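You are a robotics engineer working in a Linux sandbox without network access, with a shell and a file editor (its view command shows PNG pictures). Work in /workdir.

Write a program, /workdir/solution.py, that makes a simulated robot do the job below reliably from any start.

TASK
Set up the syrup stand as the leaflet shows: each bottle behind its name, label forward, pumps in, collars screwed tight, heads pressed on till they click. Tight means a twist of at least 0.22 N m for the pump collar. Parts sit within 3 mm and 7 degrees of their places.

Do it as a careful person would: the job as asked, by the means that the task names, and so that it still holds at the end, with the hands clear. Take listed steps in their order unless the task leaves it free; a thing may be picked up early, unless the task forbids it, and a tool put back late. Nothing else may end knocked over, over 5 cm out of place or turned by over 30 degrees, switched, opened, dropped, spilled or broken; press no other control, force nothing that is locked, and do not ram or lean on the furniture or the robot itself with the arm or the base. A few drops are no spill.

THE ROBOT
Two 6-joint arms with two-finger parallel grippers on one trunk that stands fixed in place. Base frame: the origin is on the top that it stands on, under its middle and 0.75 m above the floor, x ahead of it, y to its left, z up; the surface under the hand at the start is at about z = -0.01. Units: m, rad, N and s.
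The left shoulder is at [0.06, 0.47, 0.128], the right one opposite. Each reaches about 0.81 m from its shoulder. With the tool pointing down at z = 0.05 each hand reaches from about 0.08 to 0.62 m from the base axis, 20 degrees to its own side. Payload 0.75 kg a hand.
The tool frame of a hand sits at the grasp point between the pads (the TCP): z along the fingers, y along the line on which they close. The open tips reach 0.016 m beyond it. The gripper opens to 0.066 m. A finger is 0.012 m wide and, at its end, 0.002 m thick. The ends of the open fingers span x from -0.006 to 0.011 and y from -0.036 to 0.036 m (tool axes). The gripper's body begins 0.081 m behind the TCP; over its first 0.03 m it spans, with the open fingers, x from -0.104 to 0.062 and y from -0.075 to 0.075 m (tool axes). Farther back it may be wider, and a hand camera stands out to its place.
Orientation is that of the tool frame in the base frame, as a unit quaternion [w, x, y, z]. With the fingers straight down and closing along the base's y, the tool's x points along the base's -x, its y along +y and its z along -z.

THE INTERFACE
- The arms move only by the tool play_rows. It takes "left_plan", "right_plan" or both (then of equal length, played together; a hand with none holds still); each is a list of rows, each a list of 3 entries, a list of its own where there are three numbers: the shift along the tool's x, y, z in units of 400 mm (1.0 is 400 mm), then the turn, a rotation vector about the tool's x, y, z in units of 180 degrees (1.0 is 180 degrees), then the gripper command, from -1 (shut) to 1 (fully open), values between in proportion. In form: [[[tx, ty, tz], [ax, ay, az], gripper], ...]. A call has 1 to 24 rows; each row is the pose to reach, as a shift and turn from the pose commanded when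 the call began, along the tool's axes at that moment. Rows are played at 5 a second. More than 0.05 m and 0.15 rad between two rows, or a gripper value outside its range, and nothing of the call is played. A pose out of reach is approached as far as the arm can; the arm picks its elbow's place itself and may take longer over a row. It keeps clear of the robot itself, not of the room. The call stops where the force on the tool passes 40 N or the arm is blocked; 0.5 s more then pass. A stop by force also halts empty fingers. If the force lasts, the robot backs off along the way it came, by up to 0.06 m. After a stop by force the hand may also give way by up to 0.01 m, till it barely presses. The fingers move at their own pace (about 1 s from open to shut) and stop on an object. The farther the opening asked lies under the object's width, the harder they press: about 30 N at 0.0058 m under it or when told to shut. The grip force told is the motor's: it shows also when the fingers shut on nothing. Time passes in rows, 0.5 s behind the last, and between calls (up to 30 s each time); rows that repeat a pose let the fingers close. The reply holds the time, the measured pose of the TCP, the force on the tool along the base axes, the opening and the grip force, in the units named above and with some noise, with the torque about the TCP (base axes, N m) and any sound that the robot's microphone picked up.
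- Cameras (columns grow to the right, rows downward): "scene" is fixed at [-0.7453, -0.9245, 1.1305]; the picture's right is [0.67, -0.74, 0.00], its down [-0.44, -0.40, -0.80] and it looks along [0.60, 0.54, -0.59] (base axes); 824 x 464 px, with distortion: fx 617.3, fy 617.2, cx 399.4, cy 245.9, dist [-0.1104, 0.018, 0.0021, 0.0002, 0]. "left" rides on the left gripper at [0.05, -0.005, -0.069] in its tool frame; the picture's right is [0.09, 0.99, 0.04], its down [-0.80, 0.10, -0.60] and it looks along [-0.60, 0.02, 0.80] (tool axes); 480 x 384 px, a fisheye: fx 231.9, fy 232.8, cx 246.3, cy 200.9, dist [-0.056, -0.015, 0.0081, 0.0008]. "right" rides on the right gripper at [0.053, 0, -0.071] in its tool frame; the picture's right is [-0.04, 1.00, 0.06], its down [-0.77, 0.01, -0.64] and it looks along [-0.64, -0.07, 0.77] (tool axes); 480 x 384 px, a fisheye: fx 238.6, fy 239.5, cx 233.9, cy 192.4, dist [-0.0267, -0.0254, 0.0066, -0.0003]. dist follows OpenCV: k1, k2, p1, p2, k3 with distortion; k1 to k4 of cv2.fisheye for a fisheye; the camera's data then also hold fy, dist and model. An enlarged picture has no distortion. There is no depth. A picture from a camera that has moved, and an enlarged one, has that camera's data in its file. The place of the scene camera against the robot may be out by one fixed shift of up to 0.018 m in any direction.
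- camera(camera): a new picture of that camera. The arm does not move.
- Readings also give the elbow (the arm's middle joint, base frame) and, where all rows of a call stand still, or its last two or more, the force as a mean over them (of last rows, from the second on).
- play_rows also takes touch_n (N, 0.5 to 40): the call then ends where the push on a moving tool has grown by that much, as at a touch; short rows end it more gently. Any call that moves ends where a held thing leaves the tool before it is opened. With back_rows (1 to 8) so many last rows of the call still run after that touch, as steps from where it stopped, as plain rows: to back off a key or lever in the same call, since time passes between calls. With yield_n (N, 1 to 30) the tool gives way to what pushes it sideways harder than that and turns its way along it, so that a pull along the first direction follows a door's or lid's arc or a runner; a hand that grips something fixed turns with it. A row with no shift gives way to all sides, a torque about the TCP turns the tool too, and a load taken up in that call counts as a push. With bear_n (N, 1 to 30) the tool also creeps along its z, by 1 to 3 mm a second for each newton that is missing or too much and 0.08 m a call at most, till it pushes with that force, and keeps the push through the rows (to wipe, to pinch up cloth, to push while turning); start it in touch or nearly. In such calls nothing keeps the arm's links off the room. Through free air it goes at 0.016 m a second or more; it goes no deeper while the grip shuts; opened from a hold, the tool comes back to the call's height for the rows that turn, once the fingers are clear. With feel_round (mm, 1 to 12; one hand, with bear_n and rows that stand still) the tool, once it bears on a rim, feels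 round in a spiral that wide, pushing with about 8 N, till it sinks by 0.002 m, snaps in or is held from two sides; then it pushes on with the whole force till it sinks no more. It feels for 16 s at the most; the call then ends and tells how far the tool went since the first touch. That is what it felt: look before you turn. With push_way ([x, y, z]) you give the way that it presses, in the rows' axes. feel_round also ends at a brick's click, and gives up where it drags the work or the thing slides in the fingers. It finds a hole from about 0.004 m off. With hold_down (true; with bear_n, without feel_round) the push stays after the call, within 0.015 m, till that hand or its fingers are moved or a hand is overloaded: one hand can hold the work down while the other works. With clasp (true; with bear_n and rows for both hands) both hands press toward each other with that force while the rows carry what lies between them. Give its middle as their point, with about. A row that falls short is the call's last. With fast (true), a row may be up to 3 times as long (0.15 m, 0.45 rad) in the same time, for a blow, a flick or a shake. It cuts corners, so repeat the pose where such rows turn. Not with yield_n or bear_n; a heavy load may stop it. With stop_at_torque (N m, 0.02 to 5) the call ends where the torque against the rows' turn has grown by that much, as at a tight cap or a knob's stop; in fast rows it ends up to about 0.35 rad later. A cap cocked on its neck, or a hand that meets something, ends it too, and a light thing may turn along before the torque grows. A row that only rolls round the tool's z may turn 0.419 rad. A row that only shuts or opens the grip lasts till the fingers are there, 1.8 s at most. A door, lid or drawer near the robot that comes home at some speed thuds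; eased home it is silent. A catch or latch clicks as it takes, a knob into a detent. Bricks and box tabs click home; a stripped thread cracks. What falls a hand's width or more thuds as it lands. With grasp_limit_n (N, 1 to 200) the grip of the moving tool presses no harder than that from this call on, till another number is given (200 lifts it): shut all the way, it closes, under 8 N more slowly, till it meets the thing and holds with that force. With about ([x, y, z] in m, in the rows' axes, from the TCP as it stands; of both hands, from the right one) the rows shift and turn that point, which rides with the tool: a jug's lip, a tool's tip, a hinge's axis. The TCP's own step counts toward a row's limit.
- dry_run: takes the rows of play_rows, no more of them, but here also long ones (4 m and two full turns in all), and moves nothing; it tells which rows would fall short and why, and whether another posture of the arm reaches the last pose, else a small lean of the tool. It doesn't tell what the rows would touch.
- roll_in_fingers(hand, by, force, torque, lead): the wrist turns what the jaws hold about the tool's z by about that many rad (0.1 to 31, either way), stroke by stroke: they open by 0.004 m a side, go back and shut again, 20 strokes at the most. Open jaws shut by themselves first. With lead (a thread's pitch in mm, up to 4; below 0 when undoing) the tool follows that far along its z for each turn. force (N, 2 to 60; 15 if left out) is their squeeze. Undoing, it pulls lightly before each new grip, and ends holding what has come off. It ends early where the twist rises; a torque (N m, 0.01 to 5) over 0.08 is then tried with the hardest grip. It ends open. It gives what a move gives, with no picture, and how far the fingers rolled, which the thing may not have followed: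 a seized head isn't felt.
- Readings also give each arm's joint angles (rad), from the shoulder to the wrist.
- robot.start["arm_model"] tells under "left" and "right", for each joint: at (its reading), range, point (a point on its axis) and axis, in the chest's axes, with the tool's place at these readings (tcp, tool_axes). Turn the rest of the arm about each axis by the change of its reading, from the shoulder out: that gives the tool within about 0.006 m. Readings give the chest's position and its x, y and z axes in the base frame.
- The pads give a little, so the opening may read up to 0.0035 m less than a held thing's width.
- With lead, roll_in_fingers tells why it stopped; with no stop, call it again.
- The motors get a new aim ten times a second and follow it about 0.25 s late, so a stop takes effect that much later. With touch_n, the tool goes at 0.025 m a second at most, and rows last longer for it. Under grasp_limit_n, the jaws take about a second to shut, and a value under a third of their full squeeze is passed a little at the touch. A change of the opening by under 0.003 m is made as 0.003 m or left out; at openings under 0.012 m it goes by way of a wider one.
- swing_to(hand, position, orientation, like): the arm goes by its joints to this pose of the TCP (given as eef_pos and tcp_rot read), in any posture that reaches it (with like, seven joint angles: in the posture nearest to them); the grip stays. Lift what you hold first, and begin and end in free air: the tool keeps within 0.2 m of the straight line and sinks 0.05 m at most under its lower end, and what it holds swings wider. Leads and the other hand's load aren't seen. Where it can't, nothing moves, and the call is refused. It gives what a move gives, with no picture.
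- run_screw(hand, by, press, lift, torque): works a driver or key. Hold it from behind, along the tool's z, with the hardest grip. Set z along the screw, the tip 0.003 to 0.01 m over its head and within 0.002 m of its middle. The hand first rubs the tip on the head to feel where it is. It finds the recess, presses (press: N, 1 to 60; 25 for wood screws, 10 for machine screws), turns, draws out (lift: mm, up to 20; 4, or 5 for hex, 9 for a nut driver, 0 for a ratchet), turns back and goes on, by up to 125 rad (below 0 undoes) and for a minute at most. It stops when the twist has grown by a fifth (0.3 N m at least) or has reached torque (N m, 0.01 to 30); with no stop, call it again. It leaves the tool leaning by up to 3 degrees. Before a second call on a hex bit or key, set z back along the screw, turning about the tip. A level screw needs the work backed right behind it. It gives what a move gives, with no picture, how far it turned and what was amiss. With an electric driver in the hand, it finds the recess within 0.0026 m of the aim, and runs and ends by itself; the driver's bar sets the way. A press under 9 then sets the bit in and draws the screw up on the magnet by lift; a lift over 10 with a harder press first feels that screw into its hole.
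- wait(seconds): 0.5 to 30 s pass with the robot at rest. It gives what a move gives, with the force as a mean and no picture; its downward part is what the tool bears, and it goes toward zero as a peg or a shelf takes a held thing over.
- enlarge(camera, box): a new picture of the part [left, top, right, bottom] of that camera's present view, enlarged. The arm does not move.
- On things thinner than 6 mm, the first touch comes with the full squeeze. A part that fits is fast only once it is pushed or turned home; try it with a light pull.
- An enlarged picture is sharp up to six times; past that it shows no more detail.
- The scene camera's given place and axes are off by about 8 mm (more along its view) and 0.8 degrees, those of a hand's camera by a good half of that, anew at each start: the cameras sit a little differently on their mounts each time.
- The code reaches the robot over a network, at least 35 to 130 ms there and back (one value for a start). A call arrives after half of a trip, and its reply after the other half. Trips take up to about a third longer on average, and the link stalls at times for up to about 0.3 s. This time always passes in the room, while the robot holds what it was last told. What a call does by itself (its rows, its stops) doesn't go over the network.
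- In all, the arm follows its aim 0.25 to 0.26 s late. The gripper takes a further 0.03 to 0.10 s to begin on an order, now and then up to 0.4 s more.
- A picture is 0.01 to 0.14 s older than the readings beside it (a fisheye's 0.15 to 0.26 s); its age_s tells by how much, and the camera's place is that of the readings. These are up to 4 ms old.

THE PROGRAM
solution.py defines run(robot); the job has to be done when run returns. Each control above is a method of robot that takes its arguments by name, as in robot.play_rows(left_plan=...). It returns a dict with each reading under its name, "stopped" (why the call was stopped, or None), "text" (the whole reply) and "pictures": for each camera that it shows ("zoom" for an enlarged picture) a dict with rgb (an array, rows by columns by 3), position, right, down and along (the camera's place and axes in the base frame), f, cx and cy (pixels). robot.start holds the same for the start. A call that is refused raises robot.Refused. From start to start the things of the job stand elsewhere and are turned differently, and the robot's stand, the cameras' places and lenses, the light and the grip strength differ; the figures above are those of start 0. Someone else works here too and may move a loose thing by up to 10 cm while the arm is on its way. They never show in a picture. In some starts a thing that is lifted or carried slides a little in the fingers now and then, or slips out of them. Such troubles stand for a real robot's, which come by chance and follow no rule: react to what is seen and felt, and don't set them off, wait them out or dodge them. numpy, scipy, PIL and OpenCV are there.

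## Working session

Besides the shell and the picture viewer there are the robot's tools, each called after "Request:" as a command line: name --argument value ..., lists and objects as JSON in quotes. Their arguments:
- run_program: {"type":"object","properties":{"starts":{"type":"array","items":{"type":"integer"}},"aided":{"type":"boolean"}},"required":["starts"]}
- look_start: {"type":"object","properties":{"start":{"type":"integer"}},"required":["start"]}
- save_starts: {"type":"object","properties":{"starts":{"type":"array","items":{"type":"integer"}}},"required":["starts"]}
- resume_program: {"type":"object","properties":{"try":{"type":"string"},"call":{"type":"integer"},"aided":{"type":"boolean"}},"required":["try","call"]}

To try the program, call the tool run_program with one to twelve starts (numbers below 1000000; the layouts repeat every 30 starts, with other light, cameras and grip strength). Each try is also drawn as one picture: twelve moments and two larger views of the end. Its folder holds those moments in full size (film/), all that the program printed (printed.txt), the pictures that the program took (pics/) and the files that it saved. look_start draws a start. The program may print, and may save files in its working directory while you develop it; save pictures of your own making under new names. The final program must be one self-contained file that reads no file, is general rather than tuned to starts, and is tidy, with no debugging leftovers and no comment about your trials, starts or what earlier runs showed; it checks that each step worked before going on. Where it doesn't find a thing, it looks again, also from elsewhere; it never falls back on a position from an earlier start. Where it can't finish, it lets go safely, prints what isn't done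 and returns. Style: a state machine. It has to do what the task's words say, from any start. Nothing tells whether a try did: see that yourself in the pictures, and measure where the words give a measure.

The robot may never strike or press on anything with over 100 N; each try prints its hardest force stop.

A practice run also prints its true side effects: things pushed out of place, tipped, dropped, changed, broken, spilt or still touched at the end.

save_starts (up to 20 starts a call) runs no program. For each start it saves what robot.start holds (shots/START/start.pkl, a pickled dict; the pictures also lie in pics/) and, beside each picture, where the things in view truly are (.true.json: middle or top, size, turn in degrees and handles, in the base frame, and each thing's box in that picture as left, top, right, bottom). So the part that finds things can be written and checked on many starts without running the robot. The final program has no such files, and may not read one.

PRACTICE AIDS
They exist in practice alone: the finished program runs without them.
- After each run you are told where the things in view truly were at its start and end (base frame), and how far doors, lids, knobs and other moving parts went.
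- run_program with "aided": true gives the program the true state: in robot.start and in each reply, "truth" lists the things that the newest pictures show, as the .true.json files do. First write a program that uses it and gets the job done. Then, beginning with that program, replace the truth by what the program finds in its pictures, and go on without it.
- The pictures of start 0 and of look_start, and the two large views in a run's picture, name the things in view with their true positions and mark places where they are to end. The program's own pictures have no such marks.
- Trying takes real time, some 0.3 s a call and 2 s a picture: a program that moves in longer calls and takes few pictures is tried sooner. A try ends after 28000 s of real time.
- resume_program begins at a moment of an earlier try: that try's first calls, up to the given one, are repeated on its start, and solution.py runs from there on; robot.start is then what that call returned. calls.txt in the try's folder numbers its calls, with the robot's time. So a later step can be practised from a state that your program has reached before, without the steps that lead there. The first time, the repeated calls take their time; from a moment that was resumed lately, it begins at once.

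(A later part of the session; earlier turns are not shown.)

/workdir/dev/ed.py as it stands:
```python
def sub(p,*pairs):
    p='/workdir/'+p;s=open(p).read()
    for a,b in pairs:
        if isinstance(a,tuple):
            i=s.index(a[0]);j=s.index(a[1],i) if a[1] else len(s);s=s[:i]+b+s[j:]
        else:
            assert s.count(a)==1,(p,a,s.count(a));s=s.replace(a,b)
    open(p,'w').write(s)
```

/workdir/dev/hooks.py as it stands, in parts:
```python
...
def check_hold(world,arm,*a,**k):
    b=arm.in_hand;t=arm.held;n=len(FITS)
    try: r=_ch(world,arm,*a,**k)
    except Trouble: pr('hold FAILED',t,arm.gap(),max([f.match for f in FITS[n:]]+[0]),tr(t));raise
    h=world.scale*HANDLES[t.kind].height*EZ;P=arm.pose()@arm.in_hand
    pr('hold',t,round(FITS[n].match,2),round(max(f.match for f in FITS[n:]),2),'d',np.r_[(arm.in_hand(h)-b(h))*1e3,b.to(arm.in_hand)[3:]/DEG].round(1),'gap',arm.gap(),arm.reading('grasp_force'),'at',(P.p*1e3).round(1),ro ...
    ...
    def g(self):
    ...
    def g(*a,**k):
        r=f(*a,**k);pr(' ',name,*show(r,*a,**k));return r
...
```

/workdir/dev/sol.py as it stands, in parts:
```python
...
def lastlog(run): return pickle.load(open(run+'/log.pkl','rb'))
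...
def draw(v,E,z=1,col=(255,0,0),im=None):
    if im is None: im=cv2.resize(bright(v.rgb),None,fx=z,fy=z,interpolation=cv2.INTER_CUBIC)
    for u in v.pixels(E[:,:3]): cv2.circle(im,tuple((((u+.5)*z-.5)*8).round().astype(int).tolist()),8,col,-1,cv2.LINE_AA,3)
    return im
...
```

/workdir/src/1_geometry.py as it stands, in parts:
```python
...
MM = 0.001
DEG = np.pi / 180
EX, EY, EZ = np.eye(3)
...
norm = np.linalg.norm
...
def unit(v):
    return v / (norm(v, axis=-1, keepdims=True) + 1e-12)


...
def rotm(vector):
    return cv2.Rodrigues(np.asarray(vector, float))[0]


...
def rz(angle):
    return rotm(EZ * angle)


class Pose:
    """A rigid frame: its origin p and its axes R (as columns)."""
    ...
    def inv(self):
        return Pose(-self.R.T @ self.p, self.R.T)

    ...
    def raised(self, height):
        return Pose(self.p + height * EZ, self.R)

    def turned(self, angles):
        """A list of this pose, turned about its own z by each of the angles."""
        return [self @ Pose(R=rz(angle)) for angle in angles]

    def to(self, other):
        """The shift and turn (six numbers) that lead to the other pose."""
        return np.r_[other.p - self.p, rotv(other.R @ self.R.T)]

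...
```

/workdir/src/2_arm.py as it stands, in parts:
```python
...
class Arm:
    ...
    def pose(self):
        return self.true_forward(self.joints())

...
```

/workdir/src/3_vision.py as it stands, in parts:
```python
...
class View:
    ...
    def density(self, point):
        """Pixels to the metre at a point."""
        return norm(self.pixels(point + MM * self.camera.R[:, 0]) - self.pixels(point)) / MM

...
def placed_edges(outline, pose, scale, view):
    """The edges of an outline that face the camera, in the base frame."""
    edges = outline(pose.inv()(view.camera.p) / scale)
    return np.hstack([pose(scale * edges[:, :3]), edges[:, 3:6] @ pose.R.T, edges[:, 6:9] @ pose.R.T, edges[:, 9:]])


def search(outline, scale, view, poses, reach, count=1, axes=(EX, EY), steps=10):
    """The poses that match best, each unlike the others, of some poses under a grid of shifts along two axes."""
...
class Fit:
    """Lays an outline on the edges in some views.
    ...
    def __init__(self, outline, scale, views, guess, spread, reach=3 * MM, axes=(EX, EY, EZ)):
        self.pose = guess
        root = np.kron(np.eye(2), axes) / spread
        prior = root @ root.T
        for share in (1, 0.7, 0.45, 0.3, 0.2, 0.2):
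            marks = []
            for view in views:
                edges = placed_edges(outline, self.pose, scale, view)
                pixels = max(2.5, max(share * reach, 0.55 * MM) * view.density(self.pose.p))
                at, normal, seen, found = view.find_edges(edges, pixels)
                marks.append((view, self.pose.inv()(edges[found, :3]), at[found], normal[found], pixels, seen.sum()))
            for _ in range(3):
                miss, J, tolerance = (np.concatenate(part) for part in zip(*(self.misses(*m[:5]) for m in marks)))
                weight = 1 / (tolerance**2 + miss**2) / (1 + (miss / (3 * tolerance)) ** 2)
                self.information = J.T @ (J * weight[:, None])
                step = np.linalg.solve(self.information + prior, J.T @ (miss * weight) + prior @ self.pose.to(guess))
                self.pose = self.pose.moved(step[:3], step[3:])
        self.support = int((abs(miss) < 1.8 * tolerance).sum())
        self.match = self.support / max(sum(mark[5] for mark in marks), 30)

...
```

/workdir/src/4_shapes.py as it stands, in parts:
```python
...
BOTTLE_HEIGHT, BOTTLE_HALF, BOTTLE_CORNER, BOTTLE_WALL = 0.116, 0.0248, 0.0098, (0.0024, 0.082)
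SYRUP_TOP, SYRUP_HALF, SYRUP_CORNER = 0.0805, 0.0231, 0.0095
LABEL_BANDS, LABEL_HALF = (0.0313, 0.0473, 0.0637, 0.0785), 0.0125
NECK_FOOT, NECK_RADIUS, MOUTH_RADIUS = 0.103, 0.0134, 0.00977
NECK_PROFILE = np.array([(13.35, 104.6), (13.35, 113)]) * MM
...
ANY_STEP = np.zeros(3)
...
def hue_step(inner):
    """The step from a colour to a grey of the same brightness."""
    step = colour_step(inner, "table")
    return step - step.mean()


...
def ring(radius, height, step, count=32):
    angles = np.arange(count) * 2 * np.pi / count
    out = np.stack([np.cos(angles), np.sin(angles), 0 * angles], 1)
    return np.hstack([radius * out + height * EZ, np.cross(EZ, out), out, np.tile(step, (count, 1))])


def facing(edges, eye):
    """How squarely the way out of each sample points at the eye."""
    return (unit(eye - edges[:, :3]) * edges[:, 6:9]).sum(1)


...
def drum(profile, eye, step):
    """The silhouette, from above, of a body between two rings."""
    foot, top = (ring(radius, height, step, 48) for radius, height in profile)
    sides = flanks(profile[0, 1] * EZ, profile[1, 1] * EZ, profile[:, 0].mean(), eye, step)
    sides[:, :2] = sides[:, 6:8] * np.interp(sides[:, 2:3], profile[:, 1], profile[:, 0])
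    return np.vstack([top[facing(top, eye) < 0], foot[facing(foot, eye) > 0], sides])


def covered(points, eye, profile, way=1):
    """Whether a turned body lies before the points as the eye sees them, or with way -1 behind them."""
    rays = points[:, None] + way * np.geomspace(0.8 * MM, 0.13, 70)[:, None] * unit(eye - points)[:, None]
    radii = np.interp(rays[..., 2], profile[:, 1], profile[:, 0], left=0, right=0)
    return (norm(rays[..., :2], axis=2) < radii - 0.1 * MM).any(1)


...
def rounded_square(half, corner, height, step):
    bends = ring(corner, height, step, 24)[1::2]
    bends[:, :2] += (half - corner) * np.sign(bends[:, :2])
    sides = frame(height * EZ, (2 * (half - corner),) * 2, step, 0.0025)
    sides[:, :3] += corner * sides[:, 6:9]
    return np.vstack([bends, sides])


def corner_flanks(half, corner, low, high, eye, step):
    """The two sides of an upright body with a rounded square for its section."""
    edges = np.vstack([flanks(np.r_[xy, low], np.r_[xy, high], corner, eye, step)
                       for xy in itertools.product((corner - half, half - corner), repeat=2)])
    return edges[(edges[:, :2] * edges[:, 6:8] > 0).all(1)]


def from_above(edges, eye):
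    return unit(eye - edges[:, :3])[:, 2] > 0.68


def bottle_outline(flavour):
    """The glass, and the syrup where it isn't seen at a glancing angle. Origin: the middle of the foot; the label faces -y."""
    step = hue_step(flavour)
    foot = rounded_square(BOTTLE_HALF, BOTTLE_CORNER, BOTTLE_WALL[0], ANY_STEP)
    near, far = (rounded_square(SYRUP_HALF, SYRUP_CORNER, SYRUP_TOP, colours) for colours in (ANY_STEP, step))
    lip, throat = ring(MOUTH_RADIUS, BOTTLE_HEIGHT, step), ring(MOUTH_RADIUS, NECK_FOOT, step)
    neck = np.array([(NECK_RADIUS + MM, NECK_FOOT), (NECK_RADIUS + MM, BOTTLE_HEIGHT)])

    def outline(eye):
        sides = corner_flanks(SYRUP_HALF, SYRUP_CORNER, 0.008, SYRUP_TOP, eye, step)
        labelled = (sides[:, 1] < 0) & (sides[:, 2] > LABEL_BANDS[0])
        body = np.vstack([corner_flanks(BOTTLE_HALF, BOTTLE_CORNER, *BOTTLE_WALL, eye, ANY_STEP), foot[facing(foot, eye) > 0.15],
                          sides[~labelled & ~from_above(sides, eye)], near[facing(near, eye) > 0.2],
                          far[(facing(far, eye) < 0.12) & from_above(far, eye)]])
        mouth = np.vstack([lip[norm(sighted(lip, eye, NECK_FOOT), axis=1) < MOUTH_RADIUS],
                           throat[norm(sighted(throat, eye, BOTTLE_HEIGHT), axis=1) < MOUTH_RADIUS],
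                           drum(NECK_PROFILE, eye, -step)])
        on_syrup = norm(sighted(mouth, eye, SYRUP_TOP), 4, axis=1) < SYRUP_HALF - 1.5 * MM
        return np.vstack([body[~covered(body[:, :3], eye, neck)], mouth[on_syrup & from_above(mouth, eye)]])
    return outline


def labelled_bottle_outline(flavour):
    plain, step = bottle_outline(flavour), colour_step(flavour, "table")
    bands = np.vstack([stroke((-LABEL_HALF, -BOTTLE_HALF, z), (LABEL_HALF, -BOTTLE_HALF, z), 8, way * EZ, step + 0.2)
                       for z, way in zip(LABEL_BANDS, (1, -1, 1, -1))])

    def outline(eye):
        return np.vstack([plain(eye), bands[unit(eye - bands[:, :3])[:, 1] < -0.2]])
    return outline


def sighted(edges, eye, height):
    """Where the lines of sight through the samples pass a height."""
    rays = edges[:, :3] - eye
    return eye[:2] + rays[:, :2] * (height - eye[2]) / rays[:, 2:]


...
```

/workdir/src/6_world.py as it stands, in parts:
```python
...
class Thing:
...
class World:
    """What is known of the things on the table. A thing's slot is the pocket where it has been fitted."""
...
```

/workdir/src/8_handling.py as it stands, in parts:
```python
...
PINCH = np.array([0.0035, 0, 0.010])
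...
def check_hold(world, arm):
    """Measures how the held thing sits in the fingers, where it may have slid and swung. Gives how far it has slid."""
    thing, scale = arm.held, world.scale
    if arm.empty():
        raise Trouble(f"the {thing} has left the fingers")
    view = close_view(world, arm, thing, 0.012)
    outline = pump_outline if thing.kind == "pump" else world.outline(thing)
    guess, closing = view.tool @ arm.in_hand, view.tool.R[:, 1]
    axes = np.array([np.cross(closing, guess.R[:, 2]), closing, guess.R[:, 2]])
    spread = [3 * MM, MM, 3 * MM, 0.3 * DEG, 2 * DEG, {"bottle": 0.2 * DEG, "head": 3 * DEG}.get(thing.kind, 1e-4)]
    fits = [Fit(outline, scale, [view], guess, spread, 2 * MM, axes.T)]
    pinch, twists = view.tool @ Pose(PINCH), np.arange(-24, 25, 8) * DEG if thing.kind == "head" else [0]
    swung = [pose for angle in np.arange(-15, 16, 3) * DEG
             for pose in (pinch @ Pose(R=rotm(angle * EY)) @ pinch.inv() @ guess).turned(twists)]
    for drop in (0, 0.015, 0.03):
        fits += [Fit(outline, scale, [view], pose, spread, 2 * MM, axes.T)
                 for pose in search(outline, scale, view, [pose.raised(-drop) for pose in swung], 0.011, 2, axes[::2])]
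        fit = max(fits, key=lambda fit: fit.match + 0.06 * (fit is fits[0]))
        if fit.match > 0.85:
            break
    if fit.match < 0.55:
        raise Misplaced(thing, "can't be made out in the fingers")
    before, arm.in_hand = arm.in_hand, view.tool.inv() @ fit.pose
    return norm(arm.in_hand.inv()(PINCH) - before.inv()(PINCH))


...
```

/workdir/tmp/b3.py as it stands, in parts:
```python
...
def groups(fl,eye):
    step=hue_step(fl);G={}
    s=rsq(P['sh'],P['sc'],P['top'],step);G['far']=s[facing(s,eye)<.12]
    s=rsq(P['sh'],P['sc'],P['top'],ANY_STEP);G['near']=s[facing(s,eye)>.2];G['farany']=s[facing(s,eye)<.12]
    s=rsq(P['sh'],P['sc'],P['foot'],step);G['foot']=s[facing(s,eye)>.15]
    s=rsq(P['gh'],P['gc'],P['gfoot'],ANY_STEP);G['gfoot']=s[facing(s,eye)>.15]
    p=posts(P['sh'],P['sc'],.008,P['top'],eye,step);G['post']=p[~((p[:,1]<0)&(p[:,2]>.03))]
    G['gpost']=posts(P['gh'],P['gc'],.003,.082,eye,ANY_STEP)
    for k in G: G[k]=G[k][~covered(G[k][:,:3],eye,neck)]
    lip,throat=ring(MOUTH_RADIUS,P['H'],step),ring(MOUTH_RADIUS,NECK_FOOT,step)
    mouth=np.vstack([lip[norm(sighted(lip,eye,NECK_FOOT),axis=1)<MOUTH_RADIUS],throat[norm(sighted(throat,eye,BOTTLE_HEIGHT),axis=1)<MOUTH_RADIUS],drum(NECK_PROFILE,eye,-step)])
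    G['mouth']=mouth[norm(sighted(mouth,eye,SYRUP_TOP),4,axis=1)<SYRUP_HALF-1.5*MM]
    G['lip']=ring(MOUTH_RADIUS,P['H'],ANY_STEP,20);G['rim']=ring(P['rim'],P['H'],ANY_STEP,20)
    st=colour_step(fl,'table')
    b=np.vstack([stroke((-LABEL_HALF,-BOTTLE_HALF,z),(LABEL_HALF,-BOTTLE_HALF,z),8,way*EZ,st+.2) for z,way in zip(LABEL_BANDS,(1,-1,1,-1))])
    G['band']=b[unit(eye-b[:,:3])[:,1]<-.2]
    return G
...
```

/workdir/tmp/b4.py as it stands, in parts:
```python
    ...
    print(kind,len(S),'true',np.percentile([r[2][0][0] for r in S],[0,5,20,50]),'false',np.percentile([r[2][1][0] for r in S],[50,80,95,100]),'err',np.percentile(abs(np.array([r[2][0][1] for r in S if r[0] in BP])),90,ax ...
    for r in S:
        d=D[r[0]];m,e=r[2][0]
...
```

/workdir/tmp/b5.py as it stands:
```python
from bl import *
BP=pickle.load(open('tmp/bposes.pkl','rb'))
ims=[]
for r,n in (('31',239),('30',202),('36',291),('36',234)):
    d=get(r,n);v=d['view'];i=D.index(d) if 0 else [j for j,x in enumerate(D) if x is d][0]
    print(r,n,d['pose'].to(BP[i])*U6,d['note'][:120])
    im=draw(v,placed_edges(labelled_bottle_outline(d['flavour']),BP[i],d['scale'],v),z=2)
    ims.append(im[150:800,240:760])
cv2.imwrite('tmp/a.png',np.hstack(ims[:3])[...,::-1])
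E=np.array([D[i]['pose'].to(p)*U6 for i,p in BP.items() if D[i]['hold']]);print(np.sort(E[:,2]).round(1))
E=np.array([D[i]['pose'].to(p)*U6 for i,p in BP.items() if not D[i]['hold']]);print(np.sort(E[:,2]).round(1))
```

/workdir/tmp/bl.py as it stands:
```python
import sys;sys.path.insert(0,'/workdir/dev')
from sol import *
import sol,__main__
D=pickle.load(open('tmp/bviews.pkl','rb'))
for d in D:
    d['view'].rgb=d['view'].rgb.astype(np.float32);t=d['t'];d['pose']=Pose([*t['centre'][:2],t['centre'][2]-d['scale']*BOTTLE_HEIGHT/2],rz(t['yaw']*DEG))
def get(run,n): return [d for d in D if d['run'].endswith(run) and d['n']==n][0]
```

View /workdir/tmp/a.png

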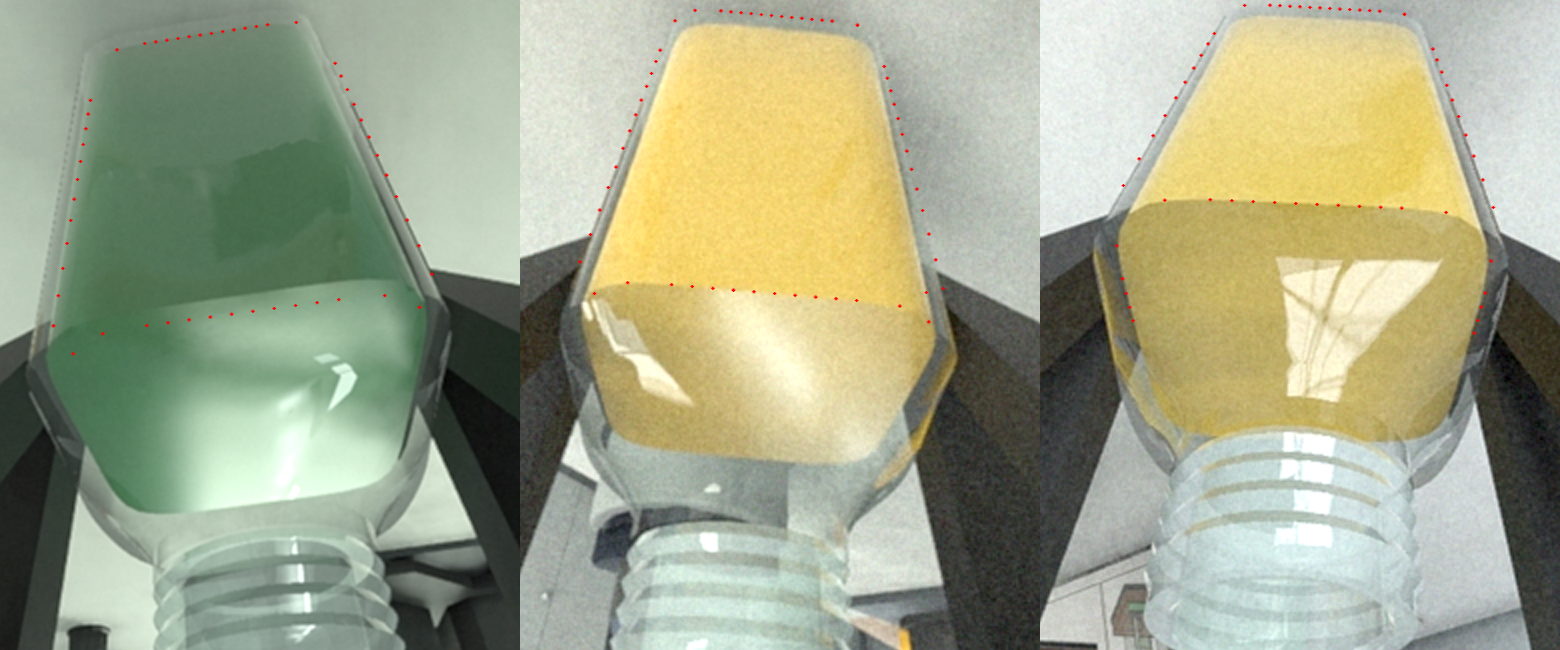

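```bash
cd /workdir && sed -i 's/step=hue_step(fl);G={}/step=.2*unit(hue_step(fl));G={}/; s/if g!=.farany.\]/if g not in("farany","lip","rim")]/' tmp/b3.py && python3 -W ignore tmp/b3.py gfoot=2.4 | ./sq 250; python3 -W ignore tmp/b5.py | tail -5 | ./sq 900
```

```text
far -10: 3 .01/.03 +.8 | 0:14 .61/.73 -.0 | 10: 5 1.00/1.00 +.0 | 20:15 .72/.77 +.0 | 30:17 .69/.78 +.0 | 40:54 .60/.83 +.1 | 50:62 .81/.96 +.0 | 60:22 .62/.89 +.0
farany -10: 3 .01/.03 -1.8 | 0:14 .19/.50 -1.1 | 10: 5 .92/1.00 +.1 | 20:15 .85/.92 +.0 | 30:17 .78/.96 +.0 | 40:54 .71/.87 +.1 | 50:62 .81/.96 +.1 | 60:22 .66/.89 -.0
near -10: 3 .88/1.00 +.0 | 0:14 1.00/1.00 -.0 | 20: 5 .81/.90 +.0 | 30: 9 .98/1.00 +.0 | 40:14 .71/.90 +.0 | 50:100 .57/.90 +.1 | 60:28 .52/.83 +.0 | 70:19 .63/1.00 +.1
foot 40: 8 .15/.57 +.2 | 50: 9 .13/.14 +.5 | 60:93 .53/.93 +.0 | 70:63 .00/.75 +.2 | 80: 4 .60/.65 +.1
gfoot 40: 4 .35/.53 -.6 | 50:13 .20/.81 -.1 | 60:91 .31/.61 -.4 | 70:63 .57/.92 -.1 | 80: 3 1.00/1.00 -.1
post 20: 3 .87/1.00 -.2 | 30:14 .63/1.00 -.1 | 40: 7 .82/1.00 -.1 | 50:75 .56/.83 -.0 | 60:63 .60/.88 -.0 | 70:27 .43/.78 -.0
gpost 20: 6 .60/.86 -.0 | 30:11 .82/1.00 +.0 | 40: 6 .78/.92 -.0 | 50:82 .59/.81 -.1 | 60:59 .71/.89 -.0 | 70:28 .64/.90 -.1
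mouth 30:27 .22/.86 +.1 | 40:55 .88/1.00 -.0 | 50:46 1.00/1.00 -.0 | 60:14 1.00/1.00 -.0
lip -10:14 .22/.47 -.2 | 0: 7 .23/.35 -.1 | 10:15 .37/.45 +.1 | 20:25 .20/.40 +.1 | 30:12 .30/.40 +.7 | 40:75 .47/.70 +.1 | 50:23 .70/.85 +.0 | 60: 5 .97/1.00 +.0
band 20: 3 .29/.47 -.0 | 50:42 .75/.97 +.1
[-2.4 -1.1 -.8 -.7 -.7 -.6 -.5 -.5 -.4 -.3 -.2 -.2 -.2 -.1 -. .1 .1 .2 .3 .3 .3 .4 .4 .4 .5 .5 .7 .8 .9 1. 1. 1.1 1.2 1.2 1.2 1.4 1.4 1.5 1.6 1.7 1.8 1.8 1.8
 1.8 1.9 1.9 1.9 1.9 2. 2.1 2.2 2.2 2.2 2.3 2.3 2.3 2.4 2.5 2.5 2.5 2.5 2.5 2.6 2.6 2.6 2.9 3. 3.]
[-1.8 -1.2 -1.2 -.9 -.7 -.6 -.5 -.5 -.5 -.4 -.4 -.4 -.4 -.4 -.3 -.3 -.3 -.3 -.2 -.2 -.2 -.1 -.1 -.1 -.1 -.1 -.1 -.1 . .1 .1 .1 .1 .1 .1 .1 .2 .2 .2 .2 .2 .2 .2
 .2 .2 .3 .3 .3 .3 .3 .4 .4 .5 .6 .6 .6 .7 .7 .7 .7 .7 .7 .7 .7 .8 .8 1. 1. 1. 1. 1. 1. 1.1 1.1 1.2 1.2 1.2 1.2 1.2 1.2 1.3 1.3 1.4 1.4 1.4 1.4
 1.4 1.4 1.5 1.5 1.6 1.7 1.7 1.7 1.8 1.8 1.9 1.9 1.9 2. 2.1 2.1 2.2 2.2 2.2 2.2 2.3 2.3 2.3 2.4 2.4 2.4 2.5 2.5 2.5 2.5 2.5 2.7 2.7 2.7 2.8 2.8 2.9 3.6 4.5]
```

```bash
cd /workdir && python3 - <<'EOF'
import sys;sys.path.insert(0,'dev')
from ed import sub
sub('src/4_shapes.py',(('def from_above','def labelled_bottle_outline'),'''def bottle_outline(flavour):
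    """The glass, and the syrup, which fades toward its edges. Origin: the middle of the foot; the label faces -y."""
    step = 0.2 * unit(hue_step(flavour))
    near = np.vstack([rounded_square(BOTTLE_HALF, BOTTLE_CORNER, BOTTLE_WALL[0], ANY_STEP),
                      rounded_square(SYRUP_HALF, SYRUP_CORNER, SYRUP_FOOT, step),
                      rounded_square(SYRUP_HALF, SYRUP_CORNER, SYRUP_TOP, ANY_STEP)])
    far = rounded_square(SYRUP_HALF, SYRUP_CORNER, SYRUP_TOP, step)
    lip, throat = ring(MOUTH_RADIUS, BOTTLE_HEIGHT, step), ring(MOUTH_RADIUS, NECK_FOOT, step)
    neck = np.array([(NECK_RADIUS + MM, NECK_FOOT), (NECK_RADIUS + MM, BOTTLE_HEIGHT)])

    def outline(eye):
        sides = corner_flanks(SYRUP_HALF, SYRUP_CORNER, SYRUP_FOOT, SYRUP_TOP, eye, step)
        labelled = (sides[:, 1] < 0) & (sides[:, 2] > LABEL_BANDS[0])
        body = np.vstack([corner_flanks(BOTTLE_HALF, BOTTLE_CORNER, *BOTTLE_WALL, eye, ANY_STEP), sides[~labelled],
                          near[facing(near, eye) > 0.16], far[facing(far, eye) < 0.12]])
        mouth = np.vstack([lip[norm(sighted(lip, eye, NECK_FOOT), axis=1) < MOUTH_RADIUS],
                           throat[norm(sighted(throat, eye, BOTTLE_HEIGHT), axis=1) < MOUTH_RADIUS],
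                           drum(NECK_PROFILE, eye, -step)])
        on_syrup = norm(sighted(mouth, eye, SYRUP_TOP), 4, axis=1) < SYRUP_HALF - 1.5 * MM
        return np.vstack([body[~covered(body[:, :3], eye, neck)], mouth[on_syrup]])
    return outline


'''),('SYRUP_TOP, SYRUP_HALF, SYRUP_CORNER = 0.0805,','SYRUP_FOOT, SYRUP_TOP, SYRUP_HALF, SYRUP_CORNER = 0.0048, 0.0805,'))
EOF
sed -i "s/for r in S:\$/for r in [r for r in S if D[r[0]]['t']['tilt']<20 and not(D[r[0]]['run']=='028_start33' and D[r[0]]['n']>300)]:/" tmp/b4.py; time python3 -W ignore tmp/b4.py | ./sq
```

```text
hold 81 true [.51 .53 .63 .84] false [. . . .] err [.59 .6 .78 .5 .22 .06]
 028_start31 152 True .66 [-3.9 -1.3 -. -.1 -. .1] hold cherry bottle [
 028_start31 155 True .58 [-3.2 .5 -1.2 .6 4.5 -.] hold cherry bottle [
 028_start31 239 True .52 [. 2.3 -.3 -.5 . .] hold mint bottle [(0
 028_start32 153 True .51 [1.4 -.3 -3.5 .3 1.8 -.] hold mint bottle [(1
 028_start32 253 True .76 [-.7 3.5 5.5 -1.5 -.2 .1] hold vanilla bottle [np.float6
 028_start32 314 True .71 [.1 .7 4.4 -2.3 -.4 -.1] hold vanilla bottle [np.float6
 028_start32 346 True .7 [-.6 -4. 2.5 -3.4 .2 -.1] hold vanilla bottle [np.float6
 028_start32 405 False .62 [-.3 1.7 -.5 -1.3 -.1 -.1] hold vanilla bottle [np.float6
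 028_start32 413 False .65 [-.3 5.2 -15. 12.3 -1.1 .1] hold vanilla bottle [np.float6
 028_start32 445 False .6 [.5 9.5 -25.6 11.1 -.5 .1] hold vanilla bottle [np.float6
 028_start33 160 True .67 [.1 .1 .1 .1 -.1 .] hold mint bottle [(0
 028_start33 164 True .67 [. -.2 .1 -.1 . -.] hold mint bottle [(0
 031_start30 144 True .58 [. .2 . .5 -. .] hold mint bottle .9 .9 d [-1
 031_start30 176 False .59 [.6 -.9 -.7 -1.5 .2 .1] hold cherry bottle .9 .93 d 
 031_start30 204 False .66 [1.9 -2.3 -1.4 .9 -.3 .1] hold vanilla bottle .89 .89 
 031_start34 195 True .54 [-.6 -1.3 1.3 .3 -.1 -.] hold FAILED mint bottle .0501
 031_start34 250 True .53 [-.9 -2.4 3.6 -1.4 .5 -.] hold FAILED mint bottle .0501
 031_start37 151 True .56 [-.1 -.2 -. -.1 .1 -.] hold mint bottle .38 .56 d [
 031_start37 153 False .51 [-.8 .3 1.5 -.6 -1.4 -.] hold mint bottle .58 .82 d [
 031_start38 163 False .53 [-.2 -1.4 1.7 1.1 -.2 -.] hold FAILED mint bottle .0486
 031_start38 166 False .63 [2.3 6.5 1.1 -1.7 .5 .] hold FAILED mint bottle .0486
 031_start38 189 False .65 [.9 10. .2 -1.4 .2 .1] hold FAILED mint bottle .0486
 031_start38 192 False .59 [3.2 6.1 .2 -4.1 2.2 -.1] hold mint bottle .72 .72 d [
 031_start38 218 False .58 [1.1 12.3 .4 -1.1 .3 .] hold FAILED mint bottle .0486
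 031_start38 221 False .6 [2.9 7.4 1.7 -1.1 .5 .1] hold mint bottle .58 .64 d [
 031_start38 310 False .55 [-.2 -.9 -1.4 -1.5 .3 .] hold FAILED mint bottle .0486
close 69 true [. . .75 .81] false [.25 .35 .39 .42] err [.12 .22 .25 .17 .1 .25]
far 91 true [. . .66 .82] false [.28 .35 .42 .47] err [.38 .43 .51 .1 .1 .31]
 028_start31 116 True .66 [.9 -.5 -1.7 .3 -. -.6] measure vanilla bottle True .
 031_start35 115 True .88 [-1.2 -.3 1.8 .5 .2 3.] measure vanilla bottle True .
real	1m40.053s
user	2m41.336s
sys	0m25.675s
```

```bash
cd /workdir && cat > tmp/b6.py <<'EOF'
from bl import *
from multiprocessing import Pool
def one(i):
    d=D[i];v=d['view'];k=d['scale'];w=World();w.scale=k;ref=d['pose']
    c=v.tool.R[:,1];up=unit(EZ-(EZ@c)*c);B=np.array([np.cross(c,up),c,up]).T
    R=max((B@rz(q*np.pi/2) for q in range(4)),key=lambda R:np.trace(R.T@ref.R))
    mid=np.array(d['t']['centre']);mid-=((mid-v.tool.p)@c)*c
    t=Thing('bottle',Pose(mid-k*.058*up,R),d['flavour']);w.things=[t];g=t.pose
    fits=[];f0=Fit.__init__
    def ff(s,*a,**kk): f0(s,*a,**kk);fits.append(s)
    Fit.__init__=ff
    arm=types.SimpleNamespace(held=t,in_hand=v.tool.inv()@t.pose,empty=lambda:False);sol.close_view=lambda *a:v
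    try: check_hold(w,arm)
    except Trouble: pass
    Fit.__init__=f0
    f=max(fits,key=lambda f:f.match+.06*(f is fits[0]))
    e=np.r_[B.T@(f.pose(k*.058*EZ)-mid)*1e3,B.T@g.to(f.pose)[3:]/DEG]
    return i,f.match,fits[0].match,e,f.pose
with Pool(2) as p: R=p.map(one,[i for i,d in enumerate(D) if d['hold']])
print(np.percentile([r[1] for r in R],[0,5,20,50]),np.percentile(np.array([r[3] for r in R]),[5,50,95],axis=0))
ims=[]
for i,m,m0,e,P in sorted(R,key=lambda r:r[1])[:12]:
    d=D[i];print(d['run'],d['n'],round(m,2),round(m0,2),e.round(1),d['t']['tilt'])
    ims.append(draw(d['view'],placed_edges(labelled_bottle_outline(d['flavour']),P,d['scale'],d['view']),z=1.5)[80:640,170:560])
cv2.imwrite('tmp/a.png',np.vstack([np.hstack(ims[:4]),np.hstack(ims[4:8])])[...,::-1])
print('tilt err',np.sort([abs(r[3][4])-D[r[0]]['t']['tilt'] for r in R]).round(1))
EOF
time python3 -W ignore tmp/b6.py | ./sq 500
```

```text
[.46 .59 .74 .84] [[-4.74 -.42 -.88 -.35 -1.58 -.06]
 [-.5 -.04 1.25 -.06 -.14 -.]
 [6.09 .41 2.63 .32 6.03 .12]]
028_start31 155 .46 .46 [-1.3 .5 1. -.1 -2.2 -.] 0
028_start31 239 .48 .48 [.9 .4 -1.2 -.2 -.7 .] 0
028_start31 242 .55 .47 [6.6 .4 -5.4 -.1 2.8 -.] 0
031_start30 144 .56 .35 [-1.5 -.4 -3.6 .2 -12.6 -.] 0
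028_start32 153 .59 .17 [9.3 -. 2.1 -.1 6. .] 0
028_start33 219 .59 .52 [6.1 -. .6 .1 11.5 -.] 0
028_start31 152 .61 .42 [2.3 .3 1.5 .1 1.3 -.] 0
031_start34 152 .63 .63 [-.4 -.2 .9 -.1 -.8 -.] 1
028_start33 221 .63 .55 [5.8 -.4 .3 -.1 12.1 -.] 0
028_start33 164 .64 .64 [-2.9 -.4 .6 .2 -.3 -.] 1
028_start33 160 .67 .46 [2.9 -.4 .6 .3 -.7 .] 0
028_start32 155 .68 .48 [7.8 -.4 1.6 .1 4.7 -.] 0
tilt err [-2. -1.9 -1.6 -.9 -.9 -.9 -.7 -.7 -.7 -.6 -.6 -.6 -.6 -.5 -.5 -.5 -.5 -.5 -.5 -.4 -.4 -.4 -.3 -.2 -.2 -.1 -. . . . . . .1 .1 .1 .1 .1 .1 .1 .1 .1 .2 .2
 .2 .2 .2 .2 .2 .2 .3 .3 .3 .3 .3 .3 .3 .3 .4 .4 .4 .4 .4 .4 .4 .4 .5 .6 .6 .6 .7 .7 1.3 2.1 2.2 2.4 2.8 4.7 6. 11.5 12.1 12.6]
real	0m22.408s
user	0m33.442s
sys	0m7.208s
```

View /workdir/tmp/a.png

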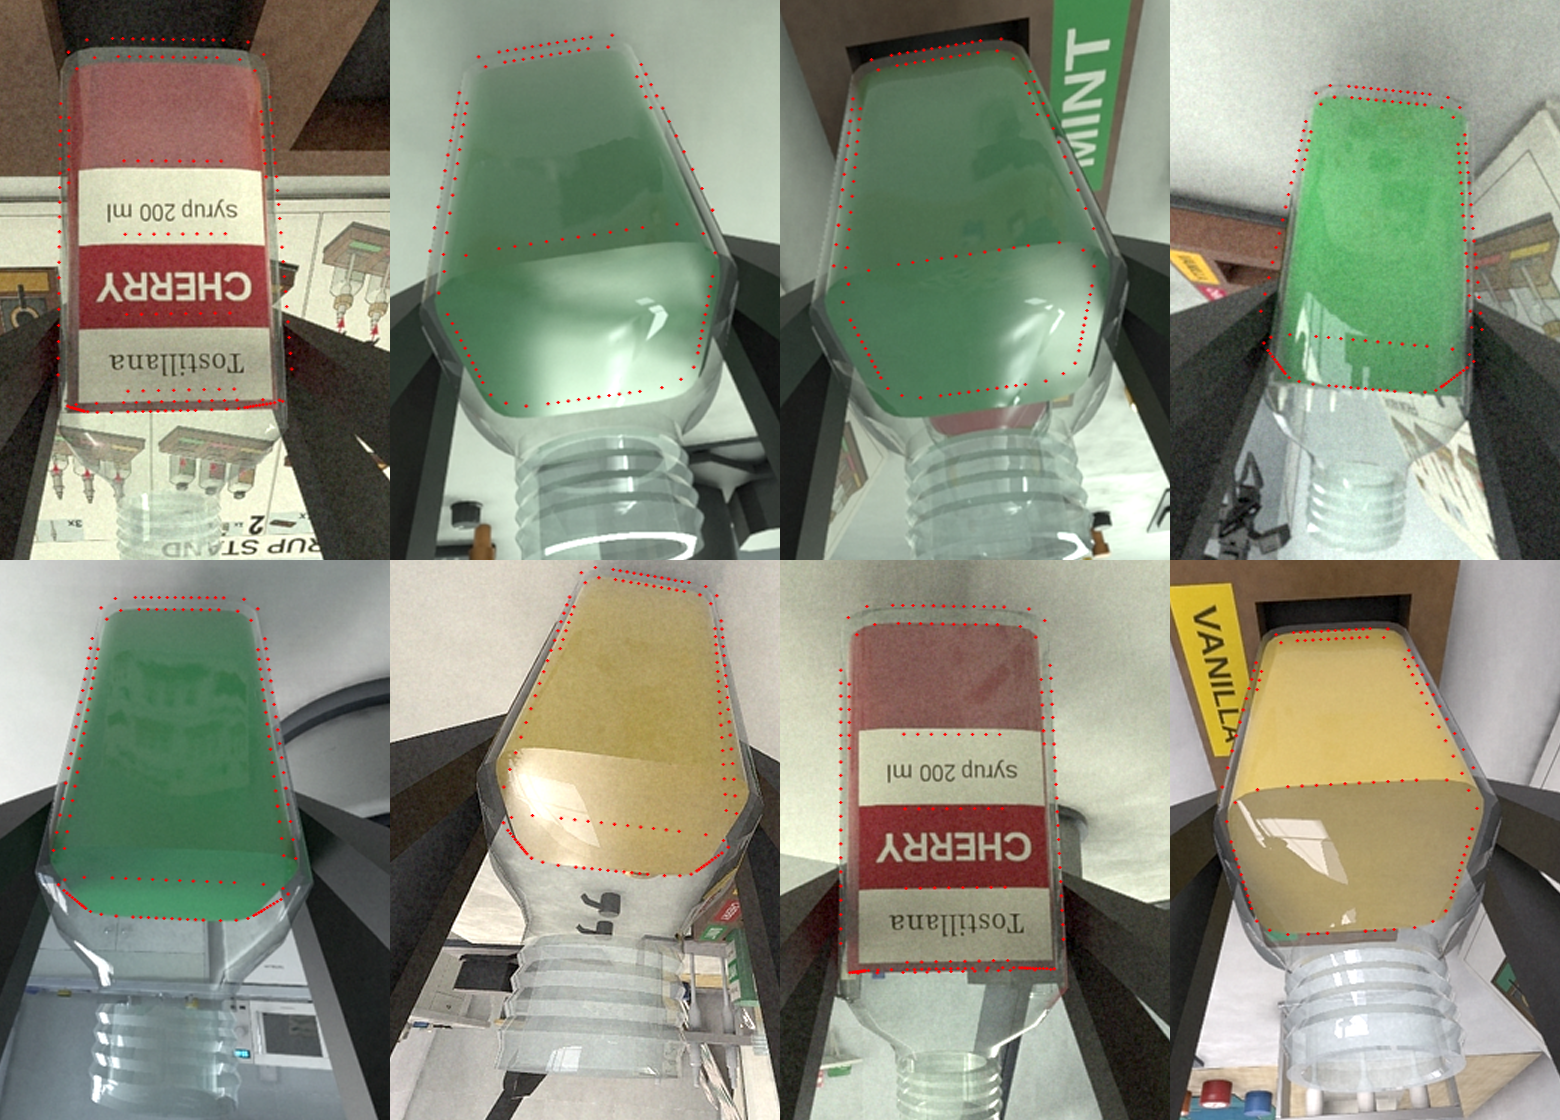

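```bash
cd /workdir && python3 - <<'EOF'
import sys;sys.path.insert(0,'dev')
from ed import sub
sub('src/8_handling.py',(('    pinch, twists = view.tool @ Pose(PINCH)','    if fit.match < 0.55:'),'''    pinch, twists = view.tool @ Pose(PINCH), np.arange(-24, 25, 8) * DEG if thing.kind == "head" else [0]
    for drop in (0, 0.015, 0.03):
        for swing in np.arange(-14, 15, 2) * DEG if fits[0].match < 0.9 else []:
            poses = (pinch @ Pose(R=rotm(swing * EY)) @ pinch.inv() @ guess).raised(-drop).turned(twists)
            fits.append(Fit(outline, scale, [view], *search(outline, scale, view, poses, 0.011, 1, axes[::2]), spread, 2 * MM, axes.T))
        fit = max(fits, key=lambda fit: fit.match + 0.06 * (fit is fits[0]))
        if fit.match > 0.8:
            break
'''))
sub('src/3_vision.py',('view.density(self.pose.p))','view.density(edges[:, :3].mean(0)))'))
sub('src/4_shapes.py',('''        return np.vstack([body[~covered(body[:, :3], eye, neck)], mouth[on_syrup]])''','''        end_on = abs((unit(eye - body[:, :3]) * body[:, 3:6]).sum(1)) > 0.92
        return np.vstack([body[~covered(body[:, :3], eye, neck) & ~(end_on & (body[:, 5] == 0))], mouth[on_syrup]])'''))
EOF
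time python3 -W ignore tmp/b6.py | ./sq 500
```

```text
[.62 .73 .8 .87] [[-4.8 -.42 -.72 -.36 -.63 -.06]
 [-.5 -.03 1.43 -.03 -.11 .]
 [3.1 .38 2.62 .3 1.85 .12]]
028_start31 155 .62 .62 [1.1 .3 1.6 .1 .8 -.] 0
028_start31 152 .69 .5 [2. .3 1.6 .1 1. -.] 0
028_start32 253 .7 .7 [-.9 -. 1.9 -.2 -.5 .1] 1
031_start30 144 .71 .41 [.7 . -1.6 .3 -7. .] 0
031_start37 151 .73 .73 [1.5 . .2 -.1 .3 -.] 0
028_start31 239 .73 .73 [.9 .4 2.4 -.2 -.3 .1] 0
028_start32 314 .74 .74 [-1.5 -.1 1.6 -.2 -.4 .1] 1
028_start32 346 .74 .74 [-1.8 -.2 1.5 -.3 -.4 .] 1
028_start31 214 .75 .75 [-.5 .1 1.8 .3 -.3 .] 1
028_start33 164 .75 .75 [-2.9 -.5 .6 .2 -.4 -.] 1
028_start32 285 .76 .66 [-1. .1 3.4 .2 -3.1 -.] 1
028_start31 184 .76 .76 [. -.2 2. -. -.1 .] 0
tilt err [-.9 -.9 -.8 -.8 -.7 -.6 -.6 -.6 -.6 -.6 -.6 -.6 -.6 -.5 -.5 -.5 -.5 -.5 -.5 -.4 -.4 -.4 -.4 -.2 -.1 -. . . . . . . . .1 .1 .1 .1 .1 .1 .1 .1 .1 .1
 .1 .1 .2 .2 .2 .2 .2 .2 .2 .2 .2 .3 .3 .3 .3 .3 .3 .3 .3 .3 .3 .4 .4 .4 .4 .4 .4 .4 .4 .4 .4 .4 .6 .6 .8 1. 2.1 7.]
real	0m40.604s
user	1m10.641s
sys	0m6.717s
```

```bash
cd /workdir && awk -F'[][]' '$2>=254 && $2<=347' runs/031_start36/out.txt | ./sq 200 | head -50; cat tmp/h1.py; tail -5 runs/031_start36/out.txt | ./sq
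```

```text
[254] measure cherry bottle True .89 63 d [.8 .3 2.8 -.4 -.3 -.2] at [398.7 -9.9 3.6] -83.0 ([.4, -.008, .058], -83.0, 0, [.0, .117])
[254] ACCEPT cherry bottle 1 [.4 .1 3. -.8 -.1 .] ([.4, -.008, .058], -83.0, 0, [.0, .117])
[254] TAKE 254 vanilla bottle 0 .74 left [-44. 5. .] 97
[256] measure vanilla bottle True .88 76 d [.1 -.4 .5 -. -.1 .2] at [379.3 310. -8.1] 135.9 ([.379, .31, .049], 136.0, 0, [-.009, .107])
[265] hold vanilla bottle .73 .83 d [-1.5 -.4 .7 .2 -.9 -.] gap .0493 25.9 at [381.4 308.2 9.9] 136.1 .8 ([.381, .31, .068], 136.0, 0, [.009, .126])
[265] PLACE 265 30 482.6
[268] hold FAILED vanilla bottle .0493 .5 ([.388, .067, .087], -83.0, 1, [.028, .145])
[268] RECOVER 268 the vanilla bottle can't be made out in the fingers 31 493.5
[272] hold vanilla bottle .83 .83 d [.4 .2 2.2 -.1 -.1 -.] gap .0493 26.5 at [379.5 310.2 19.6] 135.9 .5 ([.379, .311, .077], 136.0, 1, [.018, .135])
[280] lower 8 left 9.8 [-2.8 .9 -9.8 .1 .5 .] [-2. 3. 17.] ([.381, .31, .049], 136.0, 1, [-.009, .108])
[283] TAKE 283 vanilla bottle 0 .74 left [-44. 5. -.] 97
[285] measure vanilla bottle True .91 79 d [-.1 1. -.3 . -.4 -1.] at [382.1 310.1 -8.5] 135.0 ([.382, .311, .049], 135.0, 0, [-.009, .107])
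[291] hold vanilla bottle .83 .83 d [-.6 -.4 . .2 -.6 -.1] gap .0493 26.2 at [381.7 308.8 9.6] 134.9 .8 ([.381, .31, .067], 135.0, 0, [.009, .126])
[291] PLACE 291 32 532.2
[294] hold FAILED vanilla bottle .0493 .43333333333333335 ([.389, .067, .087], -83.0, 0, [.028, .145])
[294] RECOVER 294 the vanilla bottle can't be made out in the fingers 33 543.1
[298] hold vanilla bottle .83 .87 d [.3 .1 2. . . -.] gap .0493 25.8 at [381.6 310.9 20.6] 134.9 .4 ([.381, .312, .078], 135.0, 1, [.02, .137])
[306] lower 8 left 10.1 [-1.6 1. -10.1 .6 1. .3] [-1. 1. 18.] ([.382, .311, .049], 135.0, 0, [-.009, .107])
[309] TAKE 309 vanilla bottle 0 .74 left [-45. 5. -.] 97
[311] measure vanilla bottle True .91 79 d [-.9 1.6 .3 . -.3 -.3] at [382.7 310.6 -8.] 134.4 ([.383, .311, .049], 135.0, 0, [-.009, .107])
[318] hold vanilla bottle .7 .77 d [-.2 -.5 .5 .3 -.4 -.1] gap .0493 26.0 at [383.6 310.7 9.3] 134.5 .8 ([.383, .312, .067], 135.0, 0, [.009, .126])
[318] PLACE 318 34 583.1
[319] TEXT play_rows ['stopped in row 7 (left hand): the held thing left the tool; the commanded pose is now the measured o']
[320] RECOVER 320 the left arm was stopped: stopped in row 7 (left hand): the held thing left the tool; the commanded pose is now the measured one 34 587.0
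[324] SEARCH 324 34 592.2
[328] measure vanilla bottle False .15 11 d [-2.9 2.3 . . . -37.] at [411.1 354.3 -8.7] -37.0 ([.441, .379, .016], 144.0, 90, [-.009, .04])
[330] measure vanilla bottle False .17 9 d [13.7 3.3 -1.6 -. .1 -32.8] at [427.7 355.3 -10.3] -32.8 ([.441, .379, .016], 144.0, 90, [-.009, .04])
[333] measure vanilla bottle False .19 13 d [-13.3 -1.4 .2 -.2 -. 13.9] at [340.7 104.6 -8.6] 13.9 ([.441, .379, .016], 144.0, 90, [-.009, .04])
[335] measure vanilla bottle False .1 7 d [-.1 -11.6 . . . 41.3] at [353.9 94.4 -8.7] 41.3 ([.441, .379, .016], 144.0, 90, [-.009, .04])
[337] measure vanilla bottle False .02 1 d [-11.9 -4. -. -. . -16.] at [266.1 52. -8.7] -16.0 ([.441, .379, .016], 144.0, 90, [-.009, .04])
[339] measure vanilla bottle False .1 7 d [-. -4.3 -.1 -. -. 10.2] at [278. 51.7 -8.9] 10.2 ([.441, .379, .016], 144.0, 90, [-.009, .04])
[341] measure vanilla bottle False .05 3 d [12.7 4.8 . . -. 8.] at [290.7 142.8 -8.7] 8.0 ([.441, .379, .016], 144.0, 90, [-.009, .04])
[343] measure vanilla bottle False .16 12 d [-11.1 1.2 -1.4 -.1 -. 42.4] at [266.9 139.2 -10.1] 42.4 ([.441, .379, .016], 144.0, 90, [-.009, .04])
[345] measure vanilla bottle False .05 3 d [1.3 2.2 -. -. . 21.] at [317.3 206.2 -8.7] 21.0 ([.441, .379, .016], 144.0, 90, [-.009, .04])
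[347] measure vanilla bottle False .01 1 d [-8.1 -8.9 -. -. -. 35.6] at [307.9 195.1 -8.7] 35.6 ([.441, .379, .016], 144.0, 90, [-.009, .04])
[347] SEARCH 347 39 648.1
import sys;sys.path.insert(0,'/workdir/dev')
from sol import *
run=sys.argv[1];a,b=map(int,sys.argv[2:4])
L=lastlog(run);C=pickle.load(open(run+'/check.pkl','rb'));c=C[max(C)]
link=Link(types.SimpleNamespace(start=c['start'],Refused=Exception));A={h:Arm(link,h) for h in('left','right')}
for x,d in zip(A.values(),c['arms']): x.errors=d['errors']
D={d['n']:d for d in pickle.load(open(run+'/drives.pkl','rb'))}
for n in range(a,min(b,len(L))):
    k,kw,r=L[n]
    if 'time_s' not in r: print(n,k);continue
    h='left' if 'left_plan' in kw or kw.get('hand')=='left' else 'right';link.readings=r;arm=A[h]
    T=[t for t in r.get('truth') or [] if len(sys.argv)>4 and sys.argv[4] in t['name']]
    t=min(T,key=lambda t:norm(t['centre']-arm.pose().p)) if T else None
    print(n,h[0],D.get(n,{}).get('push'),(arm.pose()(PINCH)*1e3).round(1),(tool_angles(arm.pose().R)/DEG).round(1),arm.reading('contact_force').round().astype(int),arm.gap(),t and (t['centre'],t['yaw'],t['tilt']),[l for l in r['text'].split('\n') if 'heard' in l or 'stopped in' in l] or '')
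[421] measure vanilla bottle False .18 10 d [8.4 13.4 -1.4 -. . -43.1] at [430.4 365.4 -10.1] -43.1 ([.441, .379, .016], 144.0, 90, [-.009, .04])
[421] RECOVER 421 no bottle can be brought to its place 44 764.6
[423] RECOVER 423 no bottle can be brought to its place 44 767.7
[425] RECOVER 425 no bottle can be brought to its place 44 770.2
[427] FINISH 427 44 772.7
```

```bash
cd /workdir && python3 tmp/h1.py runs/031_start36 309 325 'vanilla syrup' | ./sq; python3 - <<'EOF'
import sys;sys.path.insert(0,'/workdir/dev')
from sol import *
L=lastlog('runs/031_start36');print(L[319][2]['text'][:700]);print(np.array([r[0]+r[1] for r in L[319][1]['left_plan']])[:10]*[400,400,400,180,180,180])
EOF
grep -h -B1 -A3 "left the tool" runs/0[23]*/out.txt | grep -v "^\[3[12]" | ./sq 160 | head -20; ls runs/031_start36
```

```text
309 l .0 [382.7 311.2 131.6] [-45.1 5.6 1.] [1 -1 -4] .0659 ([.383, .311, .049], 135.0, 0) 
310 l .0 [383.3 308.8 131.] [-45.6 5.3 .1] [-5 3 -1] .0659 ([.383, .311, .049], 135.0, 0) 
311 enlarge
312 l .0 [382.7 311.3 122.4] [-45.8 5.3 .3] [1 -1 2] .0659 ([.383, .311, .049], 135.0, 0) 
313 l .0 [382.1 308.8 56.1] [-45.8 5.1 .3] [1 0 3] .0659 ([.383, .311, .049], 135.0, 0) 
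314 l .0 [382.3 309.8 49.8] [-45.5 5.2 .3] [2 -1 3] .0659 ([.383, .311, .049], 135.0, 0) 
315 l .0 [382.5 310.3 49.8] [-45.6 5.3 .2] [1 0 0] .0659 ([.383, .311, .049], 135.0, 0) 
316 l None [382.9 310.8 49.9] [-45.5 5.4 .] [1 -1 2] .0493 ([.383, .311, .049], 135.0, 0) 
317 l .0 [383.4 311.9 67.9] [-45.5 5.3 .1] [1 0 -8] .0493 ([.383, .312, .067], 135.0, 0) 
318 enlarge
319 l None [383.9 312.5 167.2] [-45.3 5.8 .4] [1 0 1] .0 ([.441, .379, .016], 144.0, 90) ['stopped in row 7 (left hand): the held thing left the tool; the commanded pose is now the measured 
320 l .0 [383.9 312.5 167.2] [-45.3 5.8 .4] [-2 0 -3] .0 ([.441, .379, .016], 144.0, 90) 
321 l None [383.9 312.5 167.2] [-45.3 5.8 .4] [-2 0 -3] .0 ([.441, .379, .016], 144.0, 90) 
322 l .0 [383.8 312.6 167.3] [-45.3 5.8 .4] [-2 0 -2] .0 ([.441, .379, .016], 144.0, 90) 
323 l None [384. 312.6 167.2] [-45.3 5.8 .4] [2 -1 0] .012 ([.441, .379, .016], 144.0, 90) 
324 l .0 [384.5 312. 186.8] [-45.4 5.8 .4] [1 -1 -3] .012 ([.441, .379, .016], 144.0, 90) 
time_s: 586.2
left_eef_pos: [0.3852, 0.3108, 0.1777]
left_tcp_rot: [0.043, 0.398, 0.916, -0.029]
left_contact_force: [1.4, -0.2, 1.0]
left_ft_torque: [-0.04, 0.13, -0.05]
left_finger_gap: 0.0
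left_grasp_force: 17.9
left_joint angles: [0.424, -0.033, 0.0, 1.785, 0.059, 1.304, -0.41]
left_elbow: [0.1051, 0.4499, 0.4301]
right_eef_pos: [0.2555, -0.4313, 0.261]
right_tcp_rot: [0.01, -0.09, 0.996, -0.018]
right_contact_force: [0.6, -0.6, -0.4]
right_ft_torque: [0.07, 0.03, 0.0]
right_finger_gap: 0.0659
right_grasp_force: 0.1
right_joint angles: [0.232, -0.531, 0.0, 1.955, -0.038, 1.703, 0.045]
right_elbow: [-0.0379, -0.4928, 0.417]
left joints allow a turn about the tool's z of: [2.618, -3.316]
c
[[ -0.28   0.16  -4.04   0.04  -0.02   0.04]
 [ -1.6    0.08 -18.09  -0.01  -0.01   0.1 ]
 [ -3.59  -0.38 -38.38   0.02  -0.05   0.18]
 [ -5.73  -0.89 -60.84   0.06  -0.08   0.27]
 [ -7.59  -1.35 -81.04   0.08  -0.11   0.35]
 [ -8.85  -1.67 -94.99   0.09  -0.12   0.41]
 [ -9.29  -1.78 -99.96   0.1   -0.12   0.43]
 [-10.65  -2.34 -92.64   0.49   0.91   0.01]
 [-13.16  -2.84 -91.65   0.38   1.03  -1.51]
 [-17.15  -3.52 -91.15   0.13   1.07  -4.06]]
[125] turn 90.0 off [2.4 -3.9 -1.8 -.4 .2 -1.8] T [.18 -.19 .19] F [-3. -2. -.] (-15.0, [.101, .119])
[126] TEXT play_rows stopped in row 4 (right hand): the held thing left the tool; the commanded pose is now the measured one ['stopped in row 4 (right hand): th
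[127] turn 60.0 off [-6.6 -3.8 -3.1 -1.4 1.4 -1.] T [.05 -.15 .02] F [1. . -1.] (-13.0, [.101, .122])
[128] turn 30.0 off [-7.5 -1.4 -3.9 -1.1 1.2 .3] T [.05 .01 .05] F [8. 6. 5.] (-13.0, [.101, .123])
[129] turn .0 off [-9.2 .7 -4.4 -.8 1.1 .6] T [-.16 .05 -.01] F [10. 10. 4.] (-13.0, [.101, .124])
--
[330] measure vanilla bottle False .17 9 d [13.7 3.3 -1.6 -. .1 -32.8] at [427.7 355.3 -10.3] -32.8 ([.441, .379, .016], 144.0, 90, [-.009, .04])
calls.txt
check.pkl
drives.pkl
film
film.png
log.pkl
out.txt
pics
printed.txt
solution.py
```

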